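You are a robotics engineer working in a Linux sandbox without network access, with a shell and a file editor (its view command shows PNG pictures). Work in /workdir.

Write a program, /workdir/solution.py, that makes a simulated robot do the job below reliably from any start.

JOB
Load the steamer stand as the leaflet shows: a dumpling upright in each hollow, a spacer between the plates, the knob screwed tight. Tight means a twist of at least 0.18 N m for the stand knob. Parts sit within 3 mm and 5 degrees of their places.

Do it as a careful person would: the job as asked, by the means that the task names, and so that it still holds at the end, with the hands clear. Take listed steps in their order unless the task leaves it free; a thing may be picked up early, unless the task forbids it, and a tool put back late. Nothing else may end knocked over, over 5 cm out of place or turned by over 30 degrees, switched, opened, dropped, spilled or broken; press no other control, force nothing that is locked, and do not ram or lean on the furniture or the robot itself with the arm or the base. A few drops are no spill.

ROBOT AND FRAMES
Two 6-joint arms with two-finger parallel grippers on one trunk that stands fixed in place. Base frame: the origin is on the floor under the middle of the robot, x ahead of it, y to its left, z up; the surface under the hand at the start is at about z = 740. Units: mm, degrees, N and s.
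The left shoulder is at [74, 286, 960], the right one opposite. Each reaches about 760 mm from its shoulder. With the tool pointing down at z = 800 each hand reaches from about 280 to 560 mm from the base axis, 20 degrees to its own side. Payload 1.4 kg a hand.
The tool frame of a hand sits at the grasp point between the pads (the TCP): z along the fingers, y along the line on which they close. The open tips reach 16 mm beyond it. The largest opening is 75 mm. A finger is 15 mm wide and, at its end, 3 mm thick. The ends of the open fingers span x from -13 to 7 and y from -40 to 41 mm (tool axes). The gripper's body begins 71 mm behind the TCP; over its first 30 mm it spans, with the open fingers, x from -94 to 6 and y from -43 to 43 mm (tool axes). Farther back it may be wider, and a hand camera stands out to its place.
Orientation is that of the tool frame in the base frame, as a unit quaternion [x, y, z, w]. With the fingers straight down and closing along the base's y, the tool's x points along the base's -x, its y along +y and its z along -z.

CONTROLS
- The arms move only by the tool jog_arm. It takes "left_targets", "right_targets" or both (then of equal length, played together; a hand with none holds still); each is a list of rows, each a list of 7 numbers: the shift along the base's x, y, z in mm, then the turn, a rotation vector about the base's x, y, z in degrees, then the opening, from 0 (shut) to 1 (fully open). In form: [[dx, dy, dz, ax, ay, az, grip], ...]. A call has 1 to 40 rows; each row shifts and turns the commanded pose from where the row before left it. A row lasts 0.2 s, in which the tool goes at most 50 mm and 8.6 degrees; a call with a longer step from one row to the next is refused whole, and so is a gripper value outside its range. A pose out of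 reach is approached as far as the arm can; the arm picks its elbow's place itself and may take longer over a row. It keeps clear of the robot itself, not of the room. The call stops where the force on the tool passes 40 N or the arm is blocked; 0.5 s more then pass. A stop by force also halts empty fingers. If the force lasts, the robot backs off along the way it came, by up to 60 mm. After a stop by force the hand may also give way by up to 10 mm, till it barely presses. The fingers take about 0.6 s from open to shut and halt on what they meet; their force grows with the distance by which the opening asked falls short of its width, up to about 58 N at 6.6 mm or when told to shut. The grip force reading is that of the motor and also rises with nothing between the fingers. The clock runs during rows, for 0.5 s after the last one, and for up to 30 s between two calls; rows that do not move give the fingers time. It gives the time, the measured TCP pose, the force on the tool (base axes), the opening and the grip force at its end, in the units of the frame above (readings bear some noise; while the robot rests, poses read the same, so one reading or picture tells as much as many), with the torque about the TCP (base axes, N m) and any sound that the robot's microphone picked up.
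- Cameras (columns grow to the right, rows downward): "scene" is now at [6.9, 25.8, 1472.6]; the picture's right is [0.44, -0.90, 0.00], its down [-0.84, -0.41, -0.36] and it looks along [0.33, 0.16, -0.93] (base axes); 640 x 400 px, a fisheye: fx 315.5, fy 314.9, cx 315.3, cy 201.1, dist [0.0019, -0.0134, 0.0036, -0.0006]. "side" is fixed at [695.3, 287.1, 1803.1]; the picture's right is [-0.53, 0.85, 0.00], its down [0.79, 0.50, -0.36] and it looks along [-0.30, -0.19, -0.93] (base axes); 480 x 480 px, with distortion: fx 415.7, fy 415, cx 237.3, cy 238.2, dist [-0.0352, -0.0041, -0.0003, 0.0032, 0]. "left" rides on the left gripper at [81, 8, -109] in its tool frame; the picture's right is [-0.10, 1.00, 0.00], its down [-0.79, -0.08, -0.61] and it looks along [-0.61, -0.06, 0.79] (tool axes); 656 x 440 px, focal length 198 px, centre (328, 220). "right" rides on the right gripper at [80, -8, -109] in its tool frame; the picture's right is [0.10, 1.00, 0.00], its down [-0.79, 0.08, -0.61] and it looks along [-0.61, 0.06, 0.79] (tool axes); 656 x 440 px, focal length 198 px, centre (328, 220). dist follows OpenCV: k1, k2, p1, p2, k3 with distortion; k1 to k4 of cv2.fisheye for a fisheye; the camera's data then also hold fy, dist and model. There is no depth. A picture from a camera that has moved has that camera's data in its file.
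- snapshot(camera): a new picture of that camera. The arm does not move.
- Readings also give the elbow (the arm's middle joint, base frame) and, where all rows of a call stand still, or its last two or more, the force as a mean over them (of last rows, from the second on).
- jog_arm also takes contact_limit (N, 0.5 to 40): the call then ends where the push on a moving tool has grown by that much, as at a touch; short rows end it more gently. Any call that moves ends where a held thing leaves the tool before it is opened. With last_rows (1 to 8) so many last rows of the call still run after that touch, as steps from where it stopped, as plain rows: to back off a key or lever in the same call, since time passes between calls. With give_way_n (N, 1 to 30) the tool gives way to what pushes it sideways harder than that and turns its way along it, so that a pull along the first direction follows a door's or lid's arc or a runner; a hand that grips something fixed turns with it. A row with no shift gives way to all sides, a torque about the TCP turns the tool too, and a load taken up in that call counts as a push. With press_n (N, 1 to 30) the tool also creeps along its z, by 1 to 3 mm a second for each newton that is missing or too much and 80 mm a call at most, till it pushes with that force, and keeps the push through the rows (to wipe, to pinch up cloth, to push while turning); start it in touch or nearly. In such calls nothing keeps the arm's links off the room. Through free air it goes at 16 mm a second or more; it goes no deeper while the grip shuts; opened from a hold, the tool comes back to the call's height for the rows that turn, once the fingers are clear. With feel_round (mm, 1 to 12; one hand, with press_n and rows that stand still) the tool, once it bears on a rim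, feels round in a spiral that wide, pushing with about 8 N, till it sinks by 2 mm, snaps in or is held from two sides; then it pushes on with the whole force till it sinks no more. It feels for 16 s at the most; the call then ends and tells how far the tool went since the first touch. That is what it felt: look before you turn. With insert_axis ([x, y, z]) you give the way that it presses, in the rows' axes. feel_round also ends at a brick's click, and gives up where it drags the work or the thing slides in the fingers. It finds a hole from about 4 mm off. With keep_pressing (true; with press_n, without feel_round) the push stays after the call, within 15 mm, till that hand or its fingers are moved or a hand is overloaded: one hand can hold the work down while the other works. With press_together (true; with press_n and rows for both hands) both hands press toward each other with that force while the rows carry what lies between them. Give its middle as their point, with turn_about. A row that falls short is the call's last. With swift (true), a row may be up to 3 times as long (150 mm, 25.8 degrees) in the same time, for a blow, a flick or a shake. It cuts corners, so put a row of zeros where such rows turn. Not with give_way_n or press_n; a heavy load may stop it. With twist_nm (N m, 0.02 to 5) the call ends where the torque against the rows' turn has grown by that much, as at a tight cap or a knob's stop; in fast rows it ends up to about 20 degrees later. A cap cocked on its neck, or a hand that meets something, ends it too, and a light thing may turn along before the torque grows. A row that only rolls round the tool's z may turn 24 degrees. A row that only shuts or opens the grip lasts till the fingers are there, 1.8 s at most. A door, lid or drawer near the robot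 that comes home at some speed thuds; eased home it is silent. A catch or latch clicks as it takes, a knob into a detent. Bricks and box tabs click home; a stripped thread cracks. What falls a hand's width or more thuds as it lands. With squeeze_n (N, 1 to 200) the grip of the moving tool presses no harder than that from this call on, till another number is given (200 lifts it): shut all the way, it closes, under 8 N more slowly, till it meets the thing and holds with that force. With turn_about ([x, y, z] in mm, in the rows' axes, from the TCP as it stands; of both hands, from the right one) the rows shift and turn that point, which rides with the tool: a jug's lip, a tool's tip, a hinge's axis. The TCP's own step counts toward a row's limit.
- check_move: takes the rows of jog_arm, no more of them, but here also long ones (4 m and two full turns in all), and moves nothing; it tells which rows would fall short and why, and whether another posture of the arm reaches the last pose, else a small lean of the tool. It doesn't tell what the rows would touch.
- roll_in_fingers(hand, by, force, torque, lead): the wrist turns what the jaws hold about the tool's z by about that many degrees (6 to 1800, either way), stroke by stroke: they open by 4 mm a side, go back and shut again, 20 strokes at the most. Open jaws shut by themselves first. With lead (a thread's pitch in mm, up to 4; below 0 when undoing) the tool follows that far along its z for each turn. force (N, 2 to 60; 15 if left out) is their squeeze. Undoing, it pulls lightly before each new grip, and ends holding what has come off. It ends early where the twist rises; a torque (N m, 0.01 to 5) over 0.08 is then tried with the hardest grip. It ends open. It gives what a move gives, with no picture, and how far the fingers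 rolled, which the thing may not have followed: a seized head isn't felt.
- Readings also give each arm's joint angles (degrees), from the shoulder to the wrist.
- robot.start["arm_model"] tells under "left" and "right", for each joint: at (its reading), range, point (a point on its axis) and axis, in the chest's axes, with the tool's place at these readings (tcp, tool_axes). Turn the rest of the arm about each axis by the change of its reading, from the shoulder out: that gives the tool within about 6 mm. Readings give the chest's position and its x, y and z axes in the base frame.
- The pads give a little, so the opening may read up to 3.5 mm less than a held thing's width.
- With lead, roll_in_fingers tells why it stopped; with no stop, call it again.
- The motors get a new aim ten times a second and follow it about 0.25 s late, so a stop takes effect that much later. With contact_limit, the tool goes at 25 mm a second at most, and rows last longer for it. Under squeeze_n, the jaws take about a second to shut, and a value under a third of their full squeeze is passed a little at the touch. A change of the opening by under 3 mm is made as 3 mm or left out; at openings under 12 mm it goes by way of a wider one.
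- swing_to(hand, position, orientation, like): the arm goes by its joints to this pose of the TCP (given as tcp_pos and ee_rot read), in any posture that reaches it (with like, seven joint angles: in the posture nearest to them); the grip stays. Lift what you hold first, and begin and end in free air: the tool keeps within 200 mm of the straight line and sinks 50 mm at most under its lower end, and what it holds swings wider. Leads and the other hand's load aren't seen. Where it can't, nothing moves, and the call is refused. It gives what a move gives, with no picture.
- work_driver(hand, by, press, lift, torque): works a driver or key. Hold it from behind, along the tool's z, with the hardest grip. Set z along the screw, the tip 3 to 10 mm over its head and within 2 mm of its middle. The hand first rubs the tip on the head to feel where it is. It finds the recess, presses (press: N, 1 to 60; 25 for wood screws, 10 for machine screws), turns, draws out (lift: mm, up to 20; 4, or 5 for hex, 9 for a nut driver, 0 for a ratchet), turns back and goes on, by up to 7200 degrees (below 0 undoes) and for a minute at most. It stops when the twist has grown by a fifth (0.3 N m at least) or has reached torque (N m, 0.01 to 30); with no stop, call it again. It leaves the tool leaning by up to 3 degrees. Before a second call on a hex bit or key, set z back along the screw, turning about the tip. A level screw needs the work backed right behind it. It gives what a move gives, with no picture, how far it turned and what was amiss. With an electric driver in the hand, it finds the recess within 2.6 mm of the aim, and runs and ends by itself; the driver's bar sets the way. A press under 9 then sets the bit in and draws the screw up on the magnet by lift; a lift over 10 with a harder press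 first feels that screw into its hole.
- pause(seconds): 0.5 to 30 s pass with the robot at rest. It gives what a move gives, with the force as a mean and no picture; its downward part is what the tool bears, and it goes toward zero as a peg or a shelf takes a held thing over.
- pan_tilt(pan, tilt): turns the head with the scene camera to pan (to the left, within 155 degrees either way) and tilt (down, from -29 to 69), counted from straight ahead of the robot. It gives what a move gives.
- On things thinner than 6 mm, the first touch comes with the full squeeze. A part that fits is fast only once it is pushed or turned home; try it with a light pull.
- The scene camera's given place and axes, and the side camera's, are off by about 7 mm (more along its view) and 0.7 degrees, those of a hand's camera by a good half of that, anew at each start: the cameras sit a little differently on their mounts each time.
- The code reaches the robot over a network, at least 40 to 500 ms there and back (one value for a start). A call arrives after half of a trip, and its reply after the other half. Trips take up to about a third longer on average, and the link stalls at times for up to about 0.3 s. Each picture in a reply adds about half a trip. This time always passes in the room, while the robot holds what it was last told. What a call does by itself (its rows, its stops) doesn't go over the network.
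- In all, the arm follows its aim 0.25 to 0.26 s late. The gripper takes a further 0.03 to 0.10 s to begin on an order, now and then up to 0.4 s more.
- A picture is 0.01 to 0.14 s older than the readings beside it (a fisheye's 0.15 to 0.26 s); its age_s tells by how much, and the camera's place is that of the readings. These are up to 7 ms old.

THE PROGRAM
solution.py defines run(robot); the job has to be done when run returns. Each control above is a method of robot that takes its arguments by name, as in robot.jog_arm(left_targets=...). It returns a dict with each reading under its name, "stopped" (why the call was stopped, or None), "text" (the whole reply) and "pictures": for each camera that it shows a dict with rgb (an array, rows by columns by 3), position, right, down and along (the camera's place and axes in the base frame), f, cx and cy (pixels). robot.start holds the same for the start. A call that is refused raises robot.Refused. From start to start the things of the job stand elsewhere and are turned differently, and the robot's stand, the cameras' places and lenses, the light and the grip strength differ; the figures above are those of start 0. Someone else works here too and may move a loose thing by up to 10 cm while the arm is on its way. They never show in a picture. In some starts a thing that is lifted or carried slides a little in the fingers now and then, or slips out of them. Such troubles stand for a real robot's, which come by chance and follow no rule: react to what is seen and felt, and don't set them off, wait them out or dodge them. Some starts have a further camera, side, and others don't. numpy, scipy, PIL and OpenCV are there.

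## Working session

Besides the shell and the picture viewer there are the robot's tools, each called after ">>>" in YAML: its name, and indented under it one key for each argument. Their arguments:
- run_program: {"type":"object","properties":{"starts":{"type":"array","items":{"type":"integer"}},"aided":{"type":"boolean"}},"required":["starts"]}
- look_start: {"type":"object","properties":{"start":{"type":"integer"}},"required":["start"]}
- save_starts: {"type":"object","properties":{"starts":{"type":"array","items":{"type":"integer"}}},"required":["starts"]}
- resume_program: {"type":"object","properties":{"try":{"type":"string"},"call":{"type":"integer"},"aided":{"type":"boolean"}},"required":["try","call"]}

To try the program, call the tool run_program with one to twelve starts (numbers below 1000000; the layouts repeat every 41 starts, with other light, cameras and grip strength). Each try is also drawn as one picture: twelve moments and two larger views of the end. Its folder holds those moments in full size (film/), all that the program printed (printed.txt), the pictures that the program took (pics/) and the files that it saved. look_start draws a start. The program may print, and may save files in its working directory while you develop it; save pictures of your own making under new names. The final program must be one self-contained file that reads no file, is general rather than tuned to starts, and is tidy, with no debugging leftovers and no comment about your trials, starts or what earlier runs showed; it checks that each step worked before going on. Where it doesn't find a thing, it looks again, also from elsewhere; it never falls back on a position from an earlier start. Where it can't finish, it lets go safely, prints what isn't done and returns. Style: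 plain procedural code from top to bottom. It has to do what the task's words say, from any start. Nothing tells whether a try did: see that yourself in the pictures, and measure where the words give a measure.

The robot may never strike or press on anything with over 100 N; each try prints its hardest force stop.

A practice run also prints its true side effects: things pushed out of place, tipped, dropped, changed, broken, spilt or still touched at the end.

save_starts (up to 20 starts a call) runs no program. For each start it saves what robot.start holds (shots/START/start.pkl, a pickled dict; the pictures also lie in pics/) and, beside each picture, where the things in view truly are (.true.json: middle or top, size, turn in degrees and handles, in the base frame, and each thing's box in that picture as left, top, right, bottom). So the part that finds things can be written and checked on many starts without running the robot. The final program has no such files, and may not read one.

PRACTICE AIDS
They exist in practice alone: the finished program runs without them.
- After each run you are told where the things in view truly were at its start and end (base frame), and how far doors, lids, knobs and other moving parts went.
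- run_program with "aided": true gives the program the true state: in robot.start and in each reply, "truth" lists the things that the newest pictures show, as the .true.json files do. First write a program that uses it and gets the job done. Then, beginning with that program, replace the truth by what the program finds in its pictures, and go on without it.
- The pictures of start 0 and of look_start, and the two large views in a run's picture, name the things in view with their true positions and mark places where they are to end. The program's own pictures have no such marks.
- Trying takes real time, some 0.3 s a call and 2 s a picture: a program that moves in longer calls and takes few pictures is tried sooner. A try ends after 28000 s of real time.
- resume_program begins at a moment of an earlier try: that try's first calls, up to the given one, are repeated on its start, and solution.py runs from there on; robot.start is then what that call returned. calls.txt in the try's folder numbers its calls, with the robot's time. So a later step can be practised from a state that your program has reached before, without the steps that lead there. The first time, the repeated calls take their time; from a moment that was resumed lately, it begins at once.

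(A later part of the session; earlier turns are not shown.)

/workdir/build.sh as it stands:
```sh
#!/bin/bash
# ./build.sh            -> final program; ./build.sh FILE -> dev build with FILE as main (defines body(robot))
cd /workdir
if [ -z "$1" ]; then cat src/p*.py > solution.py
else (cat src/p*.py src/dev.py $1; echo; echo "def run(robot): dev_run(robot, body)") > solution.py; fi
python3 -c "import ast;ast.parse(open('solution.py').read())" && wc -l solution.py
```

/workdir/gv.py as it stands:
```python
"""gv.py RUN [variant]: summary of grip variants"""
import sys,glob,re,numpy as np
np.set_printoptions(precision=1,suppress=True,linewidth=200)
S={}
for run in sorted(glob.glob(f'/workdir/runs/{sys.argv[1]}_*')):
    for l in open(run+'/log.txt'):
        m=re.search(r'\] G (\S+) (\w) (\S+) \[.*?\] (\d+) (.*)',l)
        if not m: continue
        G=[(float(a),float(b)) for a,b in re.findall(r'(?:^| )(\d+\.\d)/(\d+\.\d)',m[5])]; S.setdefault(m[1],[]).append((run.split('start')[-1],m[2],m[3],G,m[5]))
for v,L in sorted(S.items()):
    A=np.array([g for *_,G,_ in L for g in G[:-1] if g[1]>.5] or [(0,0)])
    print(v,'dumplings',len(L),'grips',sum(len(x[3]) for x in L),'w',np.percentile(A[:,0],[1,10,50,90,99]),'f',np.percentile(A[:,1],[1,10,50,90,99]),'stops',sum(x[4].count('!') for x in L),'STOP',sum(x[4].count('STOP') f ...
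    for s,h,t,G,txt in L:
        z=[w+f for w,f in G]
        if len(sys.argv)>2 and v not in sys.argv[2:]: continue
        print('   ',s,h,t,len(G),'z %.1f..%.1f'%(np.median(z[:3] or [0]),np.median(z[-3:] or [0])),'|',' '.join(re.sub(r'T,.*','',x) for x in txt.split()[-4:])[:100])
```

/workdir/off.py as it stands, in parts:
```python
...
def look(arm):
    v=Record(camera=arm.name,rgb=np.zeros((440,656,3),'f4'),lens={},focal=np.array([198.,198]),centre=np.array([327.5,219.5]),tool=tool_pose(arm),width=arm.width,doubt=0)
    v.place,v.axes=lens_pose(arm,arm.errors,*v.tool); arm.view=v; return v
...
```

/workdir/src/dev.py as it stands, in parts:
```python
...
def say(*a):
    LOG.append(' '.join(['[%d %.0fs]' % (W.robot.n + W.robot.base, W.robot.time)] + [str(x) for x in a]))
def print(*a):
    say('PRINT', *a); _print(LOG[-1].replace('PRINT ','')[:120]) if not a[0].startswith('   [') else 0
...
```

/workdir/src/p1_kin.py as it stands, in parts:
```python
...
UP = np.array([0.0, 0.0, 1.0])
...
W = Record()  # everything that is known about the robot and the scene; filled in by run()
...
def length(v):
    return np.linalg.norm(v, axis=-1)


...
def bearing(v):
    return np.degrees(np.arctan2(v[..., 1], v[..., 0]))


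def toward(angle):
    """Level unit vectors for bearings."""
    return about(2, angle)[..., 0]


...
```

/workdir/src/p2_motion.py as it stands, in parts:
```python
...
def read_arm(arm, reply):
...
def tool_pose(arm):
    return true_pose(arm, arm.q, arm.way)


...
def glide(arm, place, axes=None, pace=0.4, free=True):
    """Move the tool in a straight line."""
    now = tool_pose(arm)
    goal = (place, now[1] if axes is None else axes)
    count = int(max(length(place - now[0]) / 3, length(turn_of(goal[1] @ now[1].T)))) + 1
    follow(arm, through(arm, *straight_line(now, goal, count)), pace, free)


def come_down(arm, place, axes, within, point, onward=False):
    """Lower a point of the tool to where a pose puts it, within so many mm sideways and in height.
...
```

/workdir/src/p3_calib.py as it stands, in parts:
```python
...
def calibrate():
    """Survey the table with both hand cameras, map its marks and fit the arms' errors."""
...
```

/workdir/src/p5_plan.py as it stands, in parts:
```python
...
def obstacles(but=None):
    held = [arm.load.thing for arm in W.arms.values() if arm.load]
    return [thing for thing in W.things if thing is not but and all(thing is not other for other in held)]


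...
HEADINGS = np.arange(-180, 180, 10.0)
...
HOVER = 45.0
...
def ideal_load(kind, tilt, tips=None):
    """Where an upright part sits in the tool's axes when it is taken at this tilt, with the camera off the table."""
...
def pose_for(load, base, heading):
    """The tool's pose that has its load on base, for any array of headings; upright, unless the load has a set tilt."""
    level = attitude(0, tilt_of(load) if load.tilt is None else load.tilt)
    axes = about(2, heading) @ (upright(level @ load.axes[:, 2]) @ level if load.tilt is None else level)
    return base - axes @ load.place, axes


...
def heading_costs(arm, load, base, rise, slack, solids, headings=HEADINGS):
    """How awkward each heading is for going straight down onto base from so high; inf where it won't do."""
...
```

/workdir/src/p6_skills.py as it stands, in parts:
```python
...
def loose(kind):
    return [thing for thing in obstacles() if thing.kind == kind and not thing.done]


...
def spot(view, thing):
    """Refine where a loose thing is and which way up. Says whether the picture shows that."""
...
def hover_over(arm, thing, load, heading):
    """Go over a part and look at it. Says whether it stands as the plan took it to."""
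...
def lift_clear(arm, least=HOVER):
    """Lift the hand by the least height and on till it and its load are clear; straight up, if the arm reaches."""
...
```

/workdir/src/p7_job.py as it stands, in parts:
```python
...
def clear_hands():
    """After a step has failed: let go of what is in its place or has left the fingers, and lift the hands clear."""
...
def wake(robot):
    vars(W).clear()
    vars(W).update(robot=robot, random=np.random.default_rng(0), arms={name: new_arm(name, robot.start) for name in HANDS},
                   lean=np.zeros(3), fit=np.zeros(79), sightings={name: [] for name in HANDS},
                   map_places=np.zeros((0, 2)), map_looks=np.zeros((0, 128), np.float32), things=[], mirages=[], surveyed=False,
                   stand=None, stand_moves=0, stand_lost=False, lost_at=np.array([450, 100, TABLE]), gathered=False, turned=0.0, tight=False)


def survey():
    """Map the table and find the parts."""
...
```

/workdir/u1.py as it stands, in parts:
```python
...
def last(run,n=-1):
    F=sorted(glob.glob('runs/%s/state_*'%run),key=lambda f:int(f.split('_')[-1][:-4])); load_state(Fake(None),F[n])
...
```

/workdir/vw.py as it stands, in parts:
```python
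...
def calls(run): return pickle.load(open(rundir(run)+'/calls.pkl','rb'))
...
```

```bash
cd /workdir && python3 gv.py 041 Q33.3 Q34.3 2>&1 | cut -c1-150 | tail -27; grep -h "\] G Q34.3" runs/041_start55/log.txt | cut -c1-700 | head -3; grep -h "\] G A4" runs/041_start55/log.txt | cut -c1-700 | head -2
```

```text
P33.3 dumplings 12 grips 123 w [30.8 31.6 32.7 33.5 34.2] f [0.7 1.3 1.9 3.2 8. ] stops 53 STOP 0
Q33.3 dumplings 12 grips 180 w [31.6 31.9 32.7 33.4 33.4] f [0.7 1.2 1.9 2.9 3.9] stops 153 STOP 0
    19 r 0 2 z 33.2..33.2 | 33.1/0.1! 33.1/0.0
    19 r 24 6 z 34.3..32.9 | 33.1/1.3! 32.8/1.4! 32.8/0.0 32.8/0.1
    22 r 0 4 z 35.0..33.8 | 33.1/1.9! 33.4/1.6! 33.8/0.0 33.8/0.0
    22 r 24 8 z 34.5..33.1 | 33.4/1.6! 33.1/0.0! 32.7/0.2 33.1/0.1
    55 r 0 32 z 35.4..34.7 | 33.4/2.0! 32.2/3.0!>32.3/2.4>32.3/2.5 32.4/2.3! 31.4/2.8
    55 r 0 11 z 34.6..33.7 | 33.4/1.3! 33.4/1.1! 33.5/0.2 33.5/0.1
    58 r 0 32 z 35.0..34.7 | 32.7/1.4! 33.1/1.8!>33.1/1.4>33.1/1.7 33.1/1.2! 33.4/1.3!
    58 r 24 0 z 0.0..0.0 | not where it was
    60 r 0 10 z 34.6..33.8 | 32.3/1.5! 31.5/7.0! 33.7/0.0 33.7/0.1
    60 r 0 11 z 34.9..33.8 | 33.7/0.2 33.7/0.3 33.7/0.1 33.7/0.1
    63 l 0 32 z 34.6..34.1 | 32.4/1.3! 32.5/1.4!>32.5/2.2>32.5/1.9 32.6/1.5! 32.6/1.5!
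    63 l 24 32 z 34.6..34.1 | 31.9/2.5! 33.2/1.5!>33.2/1.1>33.2/1.0 32.4/1.7! 32.7/1.3!
Q34.3 dumplings 12 grips 189 w [32.3 32.7 33.4 34.3 34.6] f [0.6 0.9 1.6 2.5 3.6] stops 147 STOP 1
    19 l 0 24 z 35.2..34.8 | 33.9/0.7! 34.3/1.6!>34.7/0.0>34.7/0.1 34.7/0.1 34.7/0.1
    19 l 24 30 z 35.6..34.1 | 33.1/1.6! 33.1/1.7! 33.9/0.2! 33.9/0.1
    22 l 0 11 z 35.6..34.7 | 32.7/1.5! 34.6/0.7 32.3/2.2! 34.6/0.1!
    22 l 24 17 z 35.3..34.7 | 34.6/0.9>STOP>34.6/0.4>34.6/1.0 30.4/5.2! 34.6/0.1 34.6/0.0
    55 r 0 3 z 34.2..34.2 | 34.2/0.6 34.1/0.0 34.1/0.1
    55 r 24 32 z 35.3..35.7 | 33.0/2.1! 34.3/1.7!>34.3/1.6>34.3/1.5 33.2/2.5! 33.4/1.6!
    58 r 0 6 z 35.2..33.9 | 34.2/1.1 34.6/0.6 33.8/0.0 33.8/0.1
    58 r 24 16 z 35.4..34.3 | 33.1/2.2! 34.2/1.1!>34.2/1.6>34.2/1.5 34.2/0.1 34.2/0.0
    60 r 0 4 z 35.9..34.7 | 34.5/1.4 33.7/4.7! 34.1/0.4 34.1/0.6
    60 r 24 12 z 35.5..33.9 | 34.5/1.5 32.6/2.6! 33.9/0.0! 33.9/0.0
    63 r 0 2 z 34.5..34.5 | 34.5/0.0 34.5/0.0
    63 r 24 32 z 35.0..34.4 | 32.7/1.4! 32.6/1.5>32.7/1.7>32.7/2.3 32.9/1.5 34.1/0.5
[346 456s] G Q34.3 r 0 [ 459. -244.] 3 34.2/0.6 34.1/0.0 34.1/0.1
[898 1094s] G Q34.3 r 24 [478. -41.] 32 33.6/1.2! 32.4/2.9! 33.4/2.3! 33.5/2.0! 32.4/2.8! 33.5/1.9!>33.6/1.8T,[-0.7,-1.9,,0.3],tilt,1>33.6/2.1 33.0/2.5! 34.3/1.5! 33.1/2.6! 33.5/2.0! 33.5/2.8! 32.9/2.4! 34.1/1.4! 32.9/2.5!>32.9/2.7>32.9/2.9 34.2/1.9! 32.8/2.6! 34.1/1.5! 32.9/2.7! 34.1/1.6! 32.4/2.8! 33.6/1.6! 33.6/1.9!>33.7/2.6>33.7/2.4 33.5/2.0! 32.9/2.1! 34.2/1.4! 33.1/1.8! 33.6/1.9! 32.5/2.5! 33.0/2.1! 34.3/1.7!>34.3/1.6>34.3/1.5 33.2/2.5! 33.4/1.6!
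[325 428s] G A4 r 0 [ 396. -166.] 32 31.0/4.1 31.0/4.0 31.8/3.4 31.0/3.6 31.0/3.9 31.8/3.3>31.8/2.8T,[-0.8,,0.3,,0.4],tilt,1>31.8/2.7 31.0/3.8 31.0/4.1 31.8/2.6 31.0/4.2 31.0/3.5 31.1/4.4 31.1/3.3 31.1/3.6>31.1/3.9>31.1/4.6 31.9/3.1 31.0/3.7 31.0/4.4 31.0/3.8 31.1/4.4 31.1/3.7 31.8/2.6 31.7/3.0>31.7/3.2>31.7/3.9 31.0/3.9 31.7/2.6 31.0/3.8 31.0/4.3 31.0/3.8 31.0/4.2 31.1/4.0 31.1/3.6>31.1/4.1>31.1/3.9 31.1/4.0 31.1/4.1
[762 936s] G A4 r 0 [ 522. -250.] 32 30.2/5.0 31.1/4.0 31.1/3.4 31.0/3.4 31.1/3.9 29.9/5.3>29.9/5.6T,[-69.7,,,2.9,-33.6],tilt,0>30.0/5.4 31.7/3.1 31.0/4.0 31.0/4.5 31.0/4.1 31.0/3.6 31.0/3.8 31.0/3.9 31.1/3.7>31.1/4.1>31.1/4.3 31.8/3.3 31.0/3.9 31.8/3.1 31.0/4.2 31.7/3.3 31.0/4.7 31.7/3.2 30.8/4.3>31.0/3.9>31.0/4.3 31.0/3.9 29.9/5.2 31.0/4.0 31.7/3.6 31.0/3.9 31.0/3.9 31.0/4.4 31.1/4.1>31.1/4.2>31.1/3.6 31.1/4.3 31.0/3.9
```

```bash
cd /workdir && grep -h POLL runs/041_start55/log.txt; cat > ex14.py <<'E'
def raw(arm,openings,sq=None,wiggle=0):
    o={} if sq is None else {'squeeze_n':sq}; arm.squeeze=sq or arm.squeeze; arm.opening=openings[-1]
    t=W.robot.time
    rows=[[0,0,wiggle*(-1)**n,0,0,0,w/75] for n,w in enumerate(openings)]
    r=W.robot.jog_arm(**{arm.name+'_targets':rows},**o); read_arm(arm,r)
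    if wiggle and len(rows)%2: arm.odd=True
    if r['stopped']:
        for a in W.arms.values(): a.aim=a.q.copy()
    return '%.1fs:%.1f/%.1f%s'%(W.robot.time-t,arm.width,arm.pinch,'!' if r['stopped'] else '')
def body(robot):
    wake(robot); calibrate(); survey()
    a=W.arms['left']
    for sq in (1,2,3,5,7.9,9):
        out=[]
        for n in (2,4,6):
            raw(a,[75],200); out.append(raw(a,[0]*n,sq,0.2)); out.append('('+raw(a,[0])+')')
        raw(a,[75],200); out.append(raw(a,[0],sq))
        say('AIR',sq,' '.join(out))
    for ask in (31,10,3):
        raw(a,[75],200); say('AIRASK',ask,raw(a,[ask]*2,2,0.2),raw(a,[ask]))
    raw(a,[75],200)
    k=0
    for n,d in enumerate(sorted(loose('dumpling'),key=lambda d:length(d.place-W.arms['right'].foot))):
        best=(np.inf,)
        for arm in sorted(W.arms.values(),key=lambda a:length(a.foot-d.place)):
            for tilt in [0,12,24,35,45]:
                load=ideal_load('dumpling',tilt); c=heading_costs(arm,load,d.place,HOVER,12,obstacles(d))
                if c.min()<12 and not np.isfinite(best[0]): best=c.min(),arm,load,HEADINGS[np.argmin(c)],tilt
        if not np.isfinite(best[0]): continue
        _,arm,load,h,tilt=best; out=[]; sq=(1,2,3,1.5)[k]; k+=1
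        try:
            hover_over(arm,d,load,h); p,a=pose_for(load,d.place,h); come_down(arm,p,a,(2.5,2.2),load.place)
            for rows in (2,2,4,4,6,6,8,10):
                raw(arm,[50]); out.append('[%d] '%rows+raw(arm,[0]*rows,sq,0.2)+' '+raw(arm,[0]*3)+' '+raw(arm,[0]))
            for i in range(6):
                raw(arm,[50]); out.append('[S] '+raw(arm,[0]*5,sq)+' '+raw(arm,[0]))
            raw(arm,[50]); arm.shut=False
            lift_clear(arm)
        except Trouble as e:
            out.append('TROUBLE %s'%(str(e)[-40:]))
            with suppress(Trouble): clear_hands()
        say('G',sq,arm.name[0],tilt,'\n   '.join(out))
        if k==4: break
_print0=_print
def _print(s):
    if 'real' in s or 'Trace' in s or 'Error' in s: _print0(s)
E
./build.sh ex14.py
```

```text
[44 107s] POLL None None
[45 109s] POLL 109.2 75.0
[46 110s] POLL 110.3 75.0
2652 solution.py
```

>>> run_program:
  starts: [3,6]
  aided: true

```text
start 3: the program ran to its end; ended at 685 s after 351 calls; force stops 0; side effects: steam dumpling broken; picture: runs/049_start3/film.png
truly, at the start (base frame, mm): steamer stand middle [573.0, 194.0, 824.0], turned 125.0 degrees; steamer plate middle [396.0, 395.0, 754.0], turned -82.0 degrees; rice dumpling middle [378.0, 15.0, 764.0], turned -93.0 degrees; rice dumpling middle [374.0, -53.0, 764.0], turned -56.0 degrees; rice dumpling middle [370.0, -121.0, 764.0], turned -19.0 degrees; rice dumpling middle [366.0, -189.0, 764.0], turned 18.0 degrees; brass spacer middle [663.0, 62.0, 752.0], turned -121.0 degrees; steamer plate middle [412.0, 651.0, 754.0], turned -64.0 degrees; rice dumpling middle [445.0, 11.0, 764.0], turned -56.0 degrees; rice dumpling middle [442.0, -57.0, 764.0], turned -19.0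 degrees; rice dumpling middle [438.0, -125.0, 764.0], turned 18.0 degrees; rice dumpling middle [434.0, -192.0, 764.0], turned 55.0 degrees; brass spacer middle [587.0, 32.0, 752.0], turned -102.0 degrees; steamer plate middle [580.0, 448.0, 754.0], turned -52.0 degrees; rice dumpling middle [513.0, 7.0, 764.0], turned -19.0 degrees; rice dumpling middle [509.0, -61.0, 764.0], turned 18.0 degrees
truly, at the end (base frame, mm): steamer stand middle [573.0, 194.0, 824.0], turned 125.0 degrees; steamer plate middle [396.0, 395.0, 754.0], turned -82.0 degrees; rice dumpling middle [378.0, 15.0, 764.0], turned -93.0 degrees; rice dumpling middle [374.0, -52.0, 764.0], turned -56.0 degrees; rice dumpling middle [369.0, -121.0, 764.0], turned -19.0 degrees; rice dumpling middle [367.0, -190.0, 764.0], turned 17.0 degrees; brass spacer middle [663.0, 62.0, 752.0], turned -121.0 degrees; steamer plate middle [412.0, 651.0, 754.0], turned -64.0 degrees; rice dumpling middle [445.0, 11.0, 764.0], turned -56.0 degrees; rice dumpling middle [442.0, -57.0, 764.0], turned -19.0 degrees; rice dumpling middle [438.0, -124.0, 764.0], turned 18.0 degrees; rice dumpling middle [433.0, -191.0, 764.0], turned 56.0 degrees; brass spacer middle [587.0, 32.0, 752.0], turned -102.0 degrees; steamer plate middle [580.0, 448.0, 754.0], turned -52.0 degrees; rice dumpling middle [513.0, 7.0, 764.0], turned -19.0 degrees; rice dumpling middle [509.0, -60.0, 764.0], turned 18.0 degrees
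real 353 cpu 20

start 6: the program ran to its end; ended at 682 s after 351 calls; force stops 0; side effects: none; picture: runs/049_start6/film.png
truly, at the start (base frame, mm): steamer stand middle [483.0, 22.0, 824.0], turned 177.0 degrees; steamer plate middle [364.0, 232.0, 754.0], turned -111.0 degrees; rice dumpling middle [312.0, -134.0, 764.0], turned -95.0 degrees; rice dumpling middle [306.0, -202.0, 764.0], turned -58.0 degrees; rice dumpling middle [301.0, -270.0, 764.0], turned -21.0 degrees; rice dumpling middle [296.0, -338.0, 764.0], turned 16.0 degrees; brass spacer middle [611.0, -66.0, 752.0], turned 125.0 degrees; steamer plate middle [346.0, 465.0, 754.0], turned -70.0 degrees; rice dumpling middle [380.0, -140.0, 764.0], turned -58.0 degrees; rice dumpling middle [374.0, -207.0, 764.0], turned -21.0 degrees; rice dumpling middle [369.0, -275.0, 764.0], turned 16.0 degrees; rice dumpling middle [364.0, -343.0, 764.0], turned 53.0 degrees; brass spacer middle [588.0, -145.0, 752.0], turned -53.0 degrees; steamer plate middle [518.0, 365.0, 754.0], turned -50.0 degrees; rice dumpling middle [447.0, -145.0, 764.0], turned -21.0 degrees; rice dumpling middle [442.0, -213.0, 764.0], turned 16.0 degrees
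truly, at the end (base frame, mm): steamer stand middle [483.0, 22.0, 824.0], turned 177.0 degrees; steamer plate middle [364.0, 232.0, 754.0], turned -111.0 degrees; rice dumpling middle [311.0, -131.0, 764.0], turned -95.0 degrees; rice dumpling middle [305.0, -202.0, 764.0], turned -58.0 degrees; rice dumpling middle [301.0, -271.0, 764.0], turned -21.0 degrees; rice dumpling middle [293.0, -335.0, 764.0], turned 16.0 degrees; brass spacer middle [611.0, -66.0, 752.0], turned 125.0 degrees; steamer plate middle [346.0, 465.0, 754.0], turned -70.0 degrees; rice dumpling middle [379.0, -140.0, 764.0], turned -58.0 degrees; rice dumpling middle [374.0, -207.0, 764.0], turned -21.0 degrees; rice dumpling middle [369.0, -275.0, 764.0], turned 16.0 degrees; rice dumpling middle [363.0, -343.0, 764.0], turned 53.0 degrees; brass spacer middle [588.0, -145.0, 752.0], turned -53.0 degrees; steamer plate middle [518.0, 365.0, 754.0], turned -50.0 degrees; rice dumpling middle [447.0, -145.0, 764.0], turned -21.0 degrees; rice dumpling middle [442.0, -213.0, 764.0], turned 16.0 degrees
real 347 cpu 18
```

```bash
cd /workdir && for s in 3 6; do grep -A15 -E "\] (AIR|G )" runs/049_start$s/log.txt | grep -E "AIR|\] G |^   \[" | cut -c1-200; done
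```

```text
[54 144s] AIR 1 5.5s:0.2/0.0 (0.9s:0.2/0.0) 6.1s:0.0/11.5 (0.9s:0.0/11.6) 6.5s:0.0/0.0 (0.9s:0.0/0.1) 5.3s:0.0/0.1
[65 176s] AIR 2 6.0s:0.0/0.0 (0.9s:0.0/0.0) 6.1s:0.0/17.6 (0.9s:0.0/17.6) 6.3s:0.0/0.1 (1.0s:0.0/0.1) 5.5s:0.0/18.0
[76 207s] AIR 3 5.5s:0.0/0.0 (0.9s:0.0/0.0) 6.1s:0.0/17.7 (0.9s:0.0/18.3) 6.5s:0.0/17.1 (0.9s:0.0/17.1) 5.5s:0.0/0.0
[87 238s] AIR 5 5.5s:0.0/39.5 (0.8s:0.0/39.2) 5.9s:0.2/0.1 (1.0s:0.2/0.0) 6.3s:0.0/0.0 (0.9s:0.0/0.1) 5.3s:0.0/38.8
[98 270s] AIR 7.9 5.7s:0.0/20.6 (0.9s:0.0/21.1) 5.9s:0.0/39.0 (0.9s:0.0/39.2) 6.5s:0.0/15.7 (1.0s:0.0/15.8) 5.5s:0.0/16.1
[109 302s] AIR 9 5.5s:0.0/0.1 (0.9s:0.0/0.1) 5.9s:0.0/0.2 (0.9s:0.0/0.0) 6.5s:0.0/0.0 (1.0s:0.0/0.0) 5.3s:0.0/0.0
[112 307s] AIRASK 31 3.6s:30.0/0.0 1.0s:30.0/0.1
[115 315s] AIRASK 10 5.2s:10.6/0.0 0.9s:10.6/0.0
[118 323s] AIRASK 3 6.2s:2.3/0.1 0.9s:2.3/0.1
[177 416s] G 1 r 0 [2] 2.0s:33.6/2.7 1.4s:33.5/2.7 0.9s:33.5/2.0
   [2] 1.9s:34.8/1.4 1.3s:34.9/1.4 0.9s:34.9/0.8
   [4] 2.3s:33.4/1.6 1.3s:33.4/2.3 0.9s:33.4/2.7
   [4] 2.3s:33.8/1.9 1.3s:33.8/1.9 0.9s:33.8/2.2
   [6] 2.7s:32.2/3.3 1.3s:32.2/3.6 0.9s:32.2/3.8
   [6] 2.7s:33.6/1.9 1.3s:33.6/2.4 0.9s:33.6/2.2
   [8] 3.1s:32.0/3.1 1.3s:32.0/3.2 0.9s:32.0/3.0
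   [10] 3.4s:33.5/2.0 1.4s:33.5/1.4 0.9s:33.5/2.3
   [S] 2.7s:35.8/0.8 0.9s:35.8/0.6
   [S] 2.5s:32.2/3.3 0.9s:32.2/3.0
   [S] 2.5s:33.6/2.2 0.9s:33.6/2.0
   [S] 2.4s:33.1/2.0 1.0s:33.2/2.1
   [S] 2.5s:33.6/2.1 0.8s:33.6/2.2
   [S] 2.7s:35.0/1.0 0.9s:35.0/1.2
[235 507s] G 2 r 0 [2] 1.9s:33.5/1.9 1.3s:33.5/1.7 0.9s:33.5/2.0
   [2] 2.1s:34.9/1.2 1.3s:34.9/1.5 0.9s:34.9/1.0
   [4] 2.3s:33.4/2.0 1.3s:33.5/2.6 0.9s:33.5/1.9
   [4] 3.0s:31.3/4.1 1.3s:31.3/4.1 1.0s:31.3/4.7
   [6] 2.9s:34.8/1.3 1.3s:34.8/1.7 0.9s:34.8/1.2
   [6] 2.9s:33.4/1.8 1.3s:33.4/2.4 0.9s:33.4/2.4
   [8] 3.3s:34.8/1.2 1.3s:34.8/1.5 0.9s:34.8/1.6
   [10] 3.5s:33.4/2.1 1.3s:33.4/2.4 0.9s:33.4/2.3
   [S] 2.7s:34.8/1.2 0.9s:34.8/1.0
   [S] 2.5s:33.4/2.2 0.9s:33.4/2.2
   [S] 2.7s:34.8/1.8 0.8s:34.8/1.4
   [S] 3.0s:28.1/13.1 1.4s:27.2/6.1
   [S] 3.4s:28.3/4.5 1.0s:28.3/4.4
   [S] 2.9s:28.6/3.8 0.9s:28.6/4.3
[293 597s] G 3 r 0 [2] 2.1s:30.7/3.5 1.3s:30.8/4.3 0.9s:30.8/4.3
   [2] 2.1s:31.4/2.9 1.3s:31.6/3.0 0.9s:31.6/4.0
   [4] 2.5s:30.8/4.6 1.3s:30.8/3.9 0.9s:30.8/4.0
   [4] 2.5s:31.0/3.9 1.3s:31.0/4.0 0.9s:31.0/3.9
   [6] 2.9s:31.0/3.9 1.3s:31.0/4.1 0.9s:31.0/3.7
   [6] 2.9s:31.0/3.7 1.3s:31.0/4.0 0.9s:31.0/4.2
   [8] 3.3s:31.0/3.8 1.4s:31.0/3.6 0.8s:31.0/3.9
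   [10] 3.9s:31.0/4.2 1.3s:31.0/3.5 0.9s:31.0/3.8
   [S] 2.6s:31.1/3.4 0.9s:31.1/4.0
   [S] 2.7s:31.1/4.3 0.9s:31.1/3.6
   [S] 2.6s:31.1/4.0 0.9s:31.1/3.7
   [S] 2.8s:31.8/2.4 0.9s:31.8/3.2
   [S] 2.7s:31.6/3.3 0.9s:31.6/2.6
   [S] 2.7s:31.0/4.3 0.9s:31.0/4.1
[351 685s] G 1.5 r 0 [2] 2.0s:33.4/1.6 1.3s:33.4/2.6 0.9s:33.4/2.8
   [2] 2.1s:34.8/1.3 1.3s:34.8/1.1 0.9s:34.8/1.3
   [4] 2.4s:33.4/3.3 1.2s:33.4/2.3 1.0s:33.4/2.2
   [4] 2.5s:34.8/0.9 1.3s:34.8/1.5 0.9s:34.8/1.5
   [6] 2.7s:33.4/2.8 1.4s:33.4/2.8 0.9s:33.4/2.4
   [6] 2.6s:34.7/1.2 1.4s:34.7/2.0 0.9s:34.7/1.1
   [8] 3.0s:33.4/2.9 1.5s:33.4/2.4 0.9s:33.4/2.0
   [10] 3.5s:34.7/1.5 1.3s:34.7/1.0 0.9s:34.7/1.2
   [S] 2.5s:33.4/2.6 0.9s:33.4/2.0
   [S] 2.5s:34.7/1.5 0.9s:34.7/1.4
   [S] 2.5s:33.4/2.2 0.9s:33.4/2.6
   [S] 2.5s:34.7/0.8 0.9s:34.7/1.1
   [S] 2.5s:33.4/1.4 0.9s:33.4/2.5
   [S] 2.5s:34.7/1.7 0.8s:34.7/1.3
[54 142s] AIR 1 5.5s:0.0/0.2 (0.9s:0.0/0.1) 6.1s:0.0/16.3 (0.9s:0.0/16.0) 6.3s:0.0/0.0 (0.9s:0.0/0.0) 5.3s:0.0/0.1
[65 173s] AIR 2 5.7s:0.0/16.0 (0.9s:0.0/15.4) 5.9s:0.0/0.1 (0.9s:0.0/0.1) 6.5s:0.0/15.7 (0.9s:0.0/15.4) 5.2s:0.0/0.1
[76 204s] AIR 3 5.5s:0.0/0.0 (0.9s:0.0/0.1) 6.1s:0.0/20.3 (0.9s:0.0/20.2) 6.3s:0.0/0.1 (0.9s:0.0/0.1) 5.3s:0.0/0.0
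[87 235s] AIR 5 5.5s:0.0/0.0 (0.9s:0.0/0.0) 6.1s:0.0/18.8 (0.9s:0.0/17.9) 6.3s:0.0/0.0 (0.9s:0.0/0.2) 5.2s:0.0/0.1
[98 267s] AIR 7.9 5.8s:0.0/0.1 (0.9s:0.0/0.1) 6.1s:0.0/0.1 (0.9s:0.0/0.0) 6.5s:0.0/14.8 (0.9s:0.0/15.1) 5.5s:0.0/17.2
[109 299s] AIR 9 5.6s:0.0/13.0 (0.9s:0.0/12.8) 5.9s:0.0/0.1 (1.0s:0.0/0.1) 6.3s:0.0/0.1 (0.9s:0.0/0.0) 5.5s:0.0/0.1
[112 305s] AIRASK 31 3.7s:29.0/0.1 1.4s:29.0/0.0
[115 312s] AIRASK 10 5.1s:7.9/0.0 1.0s:9.6/0.0
[118 322s] AIRASK 3 6.4s:0.0/29.3 1.4s:4.0/0.1
[177 415s] G 1 r 0 [2] 1.9s:33.7/2.8 1.2s:33.7/2.3 0.9s:33.7/2.6
   [2] 2.1s:34.6/1.0 1.3s:35.0/1.0 0.9s:35.0/1.8
   [4] 2.8s:32.3/3.5 1.3s:32.3/2.8 0.9s:32.3/2.6
   [4] 2.5s:35.6/0.4 1.3s:35.6/1.0 0.9s:35.6/1.0
   [6] 2.9s:35.0/0.9 1.3s:35.0/2.0 0.9s:35.0/1.7
   [6] 2.7s:33.3/2.6 1.2s:33.3/2.6 0.9s:33.3/1.9
   [8] 3.1s:34.6/2.1 1.4s:34.6/1.4 0.9s:34.6/0.9
   [10] 3.5s:35.0/1.1 1.3s:35.0/1.4 0.9s:35.0/1.2
   [S] 2.6s:35.3/1.2 0.8s:35.3/1.2
   [S] 2.5s:33.7/2.0 0.9s:33.7/2.3
   [S] 3.0s:32.3/3.9 0.9s:32.3/2.9
   [S] 2.5s:33.7/1.6 0.9s:33.7/2.2
   [S] 3.0s:32.3/3.1 0.9s:32.3/2.5
   [S] 2.7s:35.6/1.1 0.8s:35.6/0.4
[235 506s] G 2 r 0 [2] 2.6s:30.4/4.4 1.3s:30.4/5.2 0.9s:30.4/5.0
   [2] 2.0s:32.3/3.1 1.3s:32.0/2.4 0.9s:32.0/2.6
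   [4] 2.5s:32.0/2.8 1.3s:32.0/3.0 0.9s:32.0/3.3
   [4] 2.3s:31.7/2.9 1.3s:31.7/2.8 1.0s:31.7/3.4
   [6] 3.4s:30.4/4.5 1.3s:30.4/5.6 0.9s:30.4/5.8
   [6] 2.9s:30.4/5.1 1.3s:30.4/5.6 0.9s:30.4/5.3
   [8] 3.1s:32.0/2.4 1.3s:32.0/2.9 0.9s:32.0/3.5
   [10] 4.5s:28.7/5.7 1.3s:28.7/5.0 0.9s:28.7/5.5
   [S] 2.7s:30.4/3.4 0.8s:30.4/3.6
   [S] 2.7s:31.0/2.2 0.9s:31.0/3.0
   [S] 2.7s:32.3/1.3 0.9s:32.3/1.2
   [S] 2.6s:31.0/2.1 0.9s:31.0/2.5
   [S] 2.9s:32.3/1.7 0.9s:32.3/0.9
   [S] 2.7s:31.0/2.4 0.8s:31.0/2.8
[293 594s] G 3 r 0 [2] 2.1s:31.4/4.6 1.3s:31.0/4.4 0.9s:31.0/4.3
   [2] 2.1s:31.4/4.6 1.3s:31.0/3.5 0.9s:31.0/4.2
   [4] 2.5s:31.0/3.8 1.3s:31.0/3.9 0.9s:31.0/3.6
   [4] 2.5s:31.0/3.6 1.3s:31.0/4.0 0.9s:31.0/3.7
   [6] 2.9s:31.0/3.9 1.3s:31.0/3.4 0.9s:31.0/4.0
   [6] 3.0s:31.0/4.5 1.2s:31.0/4.0 0.9s:31.0/3.5
   [8] 3.1s:31.7/2.7 1.3s:31.7/2.8 0.9s:31.7/3.3
   [10] 3.5s:31.7/3.3 1.2s:31.7/3.7 0.9s:31.7/3.3
   [S] 2.7s:31.0/3.9 0.9s:31.0/3.7
   [S] 2.9s:31.0/4.4 0.9s:31.0/4.2
   [S] 2.7s:31.0/4.5 0.9s:31.0/3.9
   [S] 2.7s:31.0/3.9 0.9s:31.0/3.3
   [S] 2.5s:32.0/2.8 0.9s:31.7/3.2
   [S] 2.6s:31.0/4.1 0.9s:31.0/3.9
[351 682s] G 1.5 r 0 [2] 1.9s:33.7/2.3 1.3s:33.7/2.0 0.9s:33.7/2.0
   [2] 2.1s:34.6/0.7 1.3s:34.6/0.9 0.8s:34.6/0.8
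   [4] 2.3s:33.3/2.2 1.3s:33.3/2.3 0.9s:33.3/2.1
   [4] 2.5s:34.6/1.3 1.3s:34.6/1.5 0.9s:34.6/1.4
   [6] 2.7s:33.3/1.8 1.2s:33.3/1.8 0.9s:33.3/2.4
   [6] 2.9s:34.6/1.2 1.3s:34.6/0.9 0.8s:34.6/2.0
   [8] 3.0s:33.0/2.8 1.3s:33.0/2.5 0.9s:33.0/1.9
   [10] 3.7s:34.6/1.8 1.3s:34.6/2.2 0.9s:34.6/1.6
   [S] 2.5s:33.0/2.0 0.8s:33.0/2.4
   [S] 2.7s:34.3/0.8 0.9s:34.3/1.6
   [S] 2.7s:34.6/1.6 0.9s:34.6/1.2
   [S] 2.5s:33.3/2.9 0.8s:33.3/2.7
   [S] 2.9s:34.6/1.4 0.9s:34.6/1.2
   [S] 2.5s:33.0/2.5 0.9s:33.0/1.7
```

```bash
cd /workdir && cat > gs7.py <<'E'
"""gs7.py RUNS: first calls of soft shuts: opening before, rows, extra time, result"""
import sys,pickle,glob,numpy as np
def firsts(names):
  for run in sorted(sum([glob.glob(f'/workdir/runs/{a}*') for a in names],[])):
    try: C=pickle.load(open(run+'/calls.pkl','rb'))
    except Exception: continue
    sq={'left':200,'right':200}; ask={'left':75,'right':75}; wd={'left':75,'right':75}; t=0; cur={}; zs={}
    base=[]
    out=[]
    for n,(k,kw,r) in enumerate(C):
        if r=='refused': continue
        dt=r['time']-t if 'time' in r else 0; t=r.get('time',t)
        if k!='jog_arm': continue
        h='left' if 'left_targets' in kw else 'right'; R=np.array(kw[h+'_targets']); a=R[-1,6]*75; sq[h]=kw.get('squeeze_n',sq[h])
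        if a==0 and ask[h]>35 and sq[h]<7:
            out.append(dict(run=run.split('/')[-1],n=n,sq=sq[h],rows=len(R),w0=wd[h],ask0=ask[h],dt=dt,w=r[h+'_width'],f=r[h+'_finger_force'],P=np.array(r[h+'_tcp_pos']),h=h,mv=abs(R[:,:6]).max(),opt='squeeze_n' in kw))
        ask[h]=a; wd[h]=r[h+'_width']
    yield from out
if __name__=='__main__':
  for name in sys.argv[1:]:
    G=list(firsts([name]))
    if not G: continue
    prev=None; ok=[]
    for g in G:
        same=prev is not None and prev['run']==g['run'] and np.linalg.norm(prev['P']-g['P'])<15
        g['dented_before']=same and (prev['dented_before'] or prev['w']+prev['f']<32.8 or prev['w']<27.5)
        prev=g
    G=[g for g in G if not g['dented_before']]
    for key in sorted({(g['sq'],g['rows']) for g in G}):
        H=[g for g in G if (g['sq'],g['rows'])==key]
        A=np.array([(g['w0'],g['dt'],g['w'],g['f']) for g in H]); bad=(A[:,2]+A[:,3]<32.8)|(A[:,2]<27.5)
        print(name,key,len(H),'bad',bad.sum(),'w0',np.percentile(A[:,0],[5,50,95]).round(1),'dt',np.percentile(A[:,1],[5,50,95]).round(1),'w',np.percentile(A[:,2],[1,5,50,95]).round(1),' '.join('%.1f>%.1f/%.1f,%.1fs'%(a[0],a[2],a[3],a[1]) for a in A[bad][:7]))
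E
python3 gs7.py 026 028 029 030 031 032 033 034 035 036 037 038 039 040 041 042 043 047 048 2>&1 | cut -c1-300
```

```text
026 (1, 5) 98 bad 2 w0 [49.7 50.1 50.4] dt [2.4 2.6 3.1] w [29.9 30.4 33.8 35.4] 49.8>31.1/1.4,2.9s 50.1>27.6/2.4,2.8s
026 (1.5, 5) 89 bad 3 w0 [49.6 50.1 50.5] dt [2.4 2.6 3.2] w [26.6 29.2 32.  34.8] 49.8>28.1/1.6,3.2s 50.0>24.5/1.7,3.6s 49.7>26.9/19.4,3.2s
026 (2, 2) 89 bad 0 w0 [49.6 50.1 50.5] dt [0.9 1.1 1.4] w [34.7 34.8 37.  38.4] 
026 (2, 5) 59 bad 4 w0 [49.7 50.1 50.5] dt [2.4 2.6 3.2] w [27.2 28.  31.1 34.6] 50.4>26.9/0.7,3.1s 50.3>29.2/3.1,2.7s 49.9>28.0/1.0,3.1s 50.2>27.4/12.4,2.9s
026 (3, 2) 104 bad 1 w0 [49.5 50.1 50.5] dt [0.9 1.  1.4] w [33.8 34.6 37.3 38.4] 49.7>9.9/0.2,2.9s
026 (3, 5) 99 bad 2 w0 [49.5 50.  50.4] dt [2.4 2.6 2.8] w [24.9 30.4 31.4 32.2] 49.9>0.0/28.3,4.6s 50.2>25.4/0.0,1.9s
028 (3, 5) 422 bad 1 w0 [48.2 49.6 50.5] dt [2.4 2.6 2.9] w [29.  29.6 31.2 32.5] 48.8>29.0/2.2,3.0s
028 (3.6, 5) 216 bad 0 w0 [49.5 50.1 50.5] dt [2.4 2.6 2.8] w [28.6 28.9 31.4 32.3] 
028 (4.2, 5) 194 bad 1 w0 [49.5 50.2 50.5] dt [2.4 2.6 2.9] w [28.5 29.  31.  32. ] 50.5>28.1/2.7,3.0s
029 (3, 5) 164 bad 1 w0 [49.6 50.  50.5] dt [2.4 2.7 3. ] w [28.5 30.4 31.4 32.3] 49.9>26.6/17.7,3.4s
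030 (3, 5) 248 bad 2 w0 [49.5 50.  50.5] dt [2.4 2.7 3. ] w [28.4 29.6 31.3 32.1] 50.3>28.9/3.6,2.7s 49.8>26.7/11.5,3.0s
031 (3, 5) 568 bad 15 w0 [49.6 50.  50.5] dt [2.5 2.8 3.2] w [24.6 28.8 31.1 32. ] 50.2>23.5/10.7,3.8s 49.8>22.8/4.2,3.2s 50.6>26.2/3.3,3.1s 49.6>24.3/6.8,3.5s 49.6>25.6/5.0,3.2s 50.2>27.8/2.5,3.1s 50.0>25.2/4.6,3.3s
032 (3, 5) 667 bad 9 w0 [49.6 50.  50.4] dt [2.5 2.7 3. ] w [27.8 29.4 31.1 32.1] 49.7>24.6/2.8,3.2s 50.0>25.1/5.0,4.3s 50.2>28.9/2.0,3.2s 49.7>0.0/42.1,4.6s 49.6>28.6/3.5,3.0s 50.1>22.8/1.6,3.7s 50.4>0.0/20.4,4.8s
033 (3, 5) 1096 bad 10 w0 [49.6 50.  50.6] dt [2.5 2.8 3. ] w [28.1 29.4 31.1 32. ] 49.6>27.2/13.4,3.0s 50.6>0.0/0.1,4.7s 49.6>27.9/4.6,3.1s 49.6>28.6/4.1,3.0s 50.0>27.9/4.6,3.1s 50.1>25.8/6.6,3.5s 50.4>26.3/18.1,3.6s
034 (3, 1) 57 bad 0 w0 [49.6 50.  50.4] dt [1.6 1.8 2.2] w [29.2 30.8 32.2 34.6] 
035 (3, 1) 58 bad 1 w0 [48.3 49.9 50.5] dt [1.6 1.8 2.1] w [16.8 30.9 32.3 34.3] 50.9>0.0/0.1,3.8s
036 (3, 1) 135 bad 1 w0 [48.6 49.9 50.5] dt [1.6 1.8 2.2] w [28.8 30.9 32.4 34.6] 50.3>26.9/12.4,2.1s
040 (3, 1) 89 bad 10 w0 [49.6 50.  50.4] dt [1.6 1.9 2.7] w [25.  25.5 31.9 34.4] 50.5>27.2/1.2,2.1s 50.3>25.3/9.5,2.7s 50.5>27.2/2.3,1.9s 50.2>25.4/5.6,2.2s 50.2>25.0/8.0,2.7s 49.6>24.6/14.6,3.1s 49.7>25.1/8.8,2.7s
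041 (3.0, 1) 214 bad 6 w0 [49.6 50.  50.5] dt [1.6 1.8 2.1] w [ 3.3 29.9 31.5 33.1] 50.3>25.7/2.3,2.3s 50.3>0.0/29.2,3.8s 50.2>0.0/26.4,3.9s 49.8>25.5/2.6,2.2s 49.8>25.5/8.3,2.2s 49.7>0.0/15.8,3.7s
041 (4.0, 1) 274 bad 5 w0 [49.5 49.9 50.5] dt [1.6 1.8 2.1] w [27.  30.3 31.7 33.1] 50.3>26.9/12.9,2.1s 50.2>25.5/6.9,2.4s 50.5>27.0/12.0,2.2s 50.2>30.1/2.1,2.3s 49.7>26.3/0.4,2.5s
042 (3, 5) 92 bad 1 w0 [49.6 50.  50.3] dt [2.4 2.7 3. ] w [29.  30.2 31.2 32.1] 50.5>26.3/4.0,3.3s
047 (3, 5) 146 bad 0 w0 [49.5 49.9 50.5] dt [2.4 2.6 3. ] w [28.9 30.2 31.4 32.2] 
048 (3, 5) 152 bad 2 w0 [49.6 50.  50.5] dt [2.4 2.7 2.9] w [28.4 30.  31.4 32.1] 50.1>28.0/3.2,3.1s 50.5>26.7/2.0,3.3s
```

```bash
cd /workdir
cat > ex15.py <<'E'
def raw(arm,openings,sq=None):
    o={} if sq in (None,arm.squeeze) else {'squeeze_n':sq}; arm.squeeze=sq or arm.squeeze; arm.opening=openings[-1]
    r=W.robot.jog_arm(**{arm.name+'_targets':[[0]*6+[w/75] for w in openings]},**o); read_arm(arm,r)
    if r['stopped']:
        for a in W.arms.values(): a.aim=a.q.copy()
    return '!' if r['stopped'] else ''
def true_near(p):
    T=[t for t in W.robot.last.get('truth') or [] if t['name']=='rice dumpling']
    if not T: return np.full(3,np.nan),np.nan
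    t=min(T,key=lambda t:length(np.array(t['centre'])-p)); return np.array(t['centre']),t.get('tilt') or 0
def body(robot):
    wake(robot); calibrate(); survey(); rng=np.random.default_rng(int(abs(W.stand.place[0])*100))
    for n,d in enumerate(sorted(loose('dumpling'),key=lambda d:length(d.place-W.arms['right'].foot))):
        best=(np.inf,)
        for arm in sorted(W.arms.values(),key=lambda a:length(a.foot-d.place)):
            for tilt in ([0,12,24,35,45] if n<6 else [24,35,12]):
                load=ideal_load('dumpling',tilt); c=heading_costs(arm,load,d.place,HOVER,12,obstacles(d))
                if c.min()<12 and not np.isfinite(best[0]): best=c.min(),arm,load,HEADINGS[np.argmin(c)],tilt
        if not np.isfinite(best[0]): continue
        _,arm,load,h,tilt=best; out=[]; Z=[]; w0=(50,48.5,47)[n%3]
        try:
            hover_over(arm,d,load,h); p,a=pose_for(load,d.place,h); come_down(arm,p,a,(2.5,2.2),load.place)
            for i in range(30):
                raw(arm,[w0]); ww=arm.width
                t=W.robot.time; s=raw(arm,[0]*5,1); w,f=arm.width,arm.pinch; Z.append(w+f); out.append('%.1f/%.1f%s'%(w,f,s))
                if w<27.5 or w+f<32.8: raw(arm,[50]); break
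                if i%6==5:
                    raw(arm,[0]); w,f=arm.width,arm.pinch; raw(arm,[w-.4]*2)
                    now=tool_pose(arm)[0]; c0,_=true_near(d.place+20*UP); rec=[]; inward=-toward(bearing(now-arm.foot)); lost=False
                    for off,pace in ((52*UP,.3),(60*UP+30*inward,1.2),(52*UP,1.2),(1.*UP,.3)):
                        st=''
                        try: glide(arm,now+off,a,pace)
                        except Trouble: st='STOP'
                        mv=tool_pose(arm)[0]-now; c,tl=true_near(c0+mv)
                        rec.append('%.1f/%.1f%s dz%.1f t%.0f'%(arm.width,arm.pinch,st,(c-c0-mv)[2],tl))
                        if not (c-c0-mv)[2]>-15: lost=True; break
                    say('C',arm.name[0],tilt,'%.1f/%.1f'%(w,f),'|',' | '.join(rec),'LOST'*lost)
                    raw(arm,[50]); arm.shut=False
                    if lost or i==29: break
                    if i==17 or length(true_near(c0)[0]-c0)>2.5:
                        lift_clear(arm); spot(look(arm),d); p,a=pose_for(load,d.place,h); come_down(arm,p,a,(2.5,2.2),load.place)
            lift_clear(arm)
        except Trouble as e:
            out.append('TROUBLE %s'%(str(e)[-40:]))
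            with suppress(Trouble): clear_hands()
        say('G',w0,arm.name[0],tilt,d.place[:2].round(0),len(Z),' '.join(out))
_print0=_print
def _print(s):
    if 'real' in s or 'Trace' in s or 'Error' in s: _print0(s)
E
./build.sh ex15.py
```

```text
2655 solution.py
```

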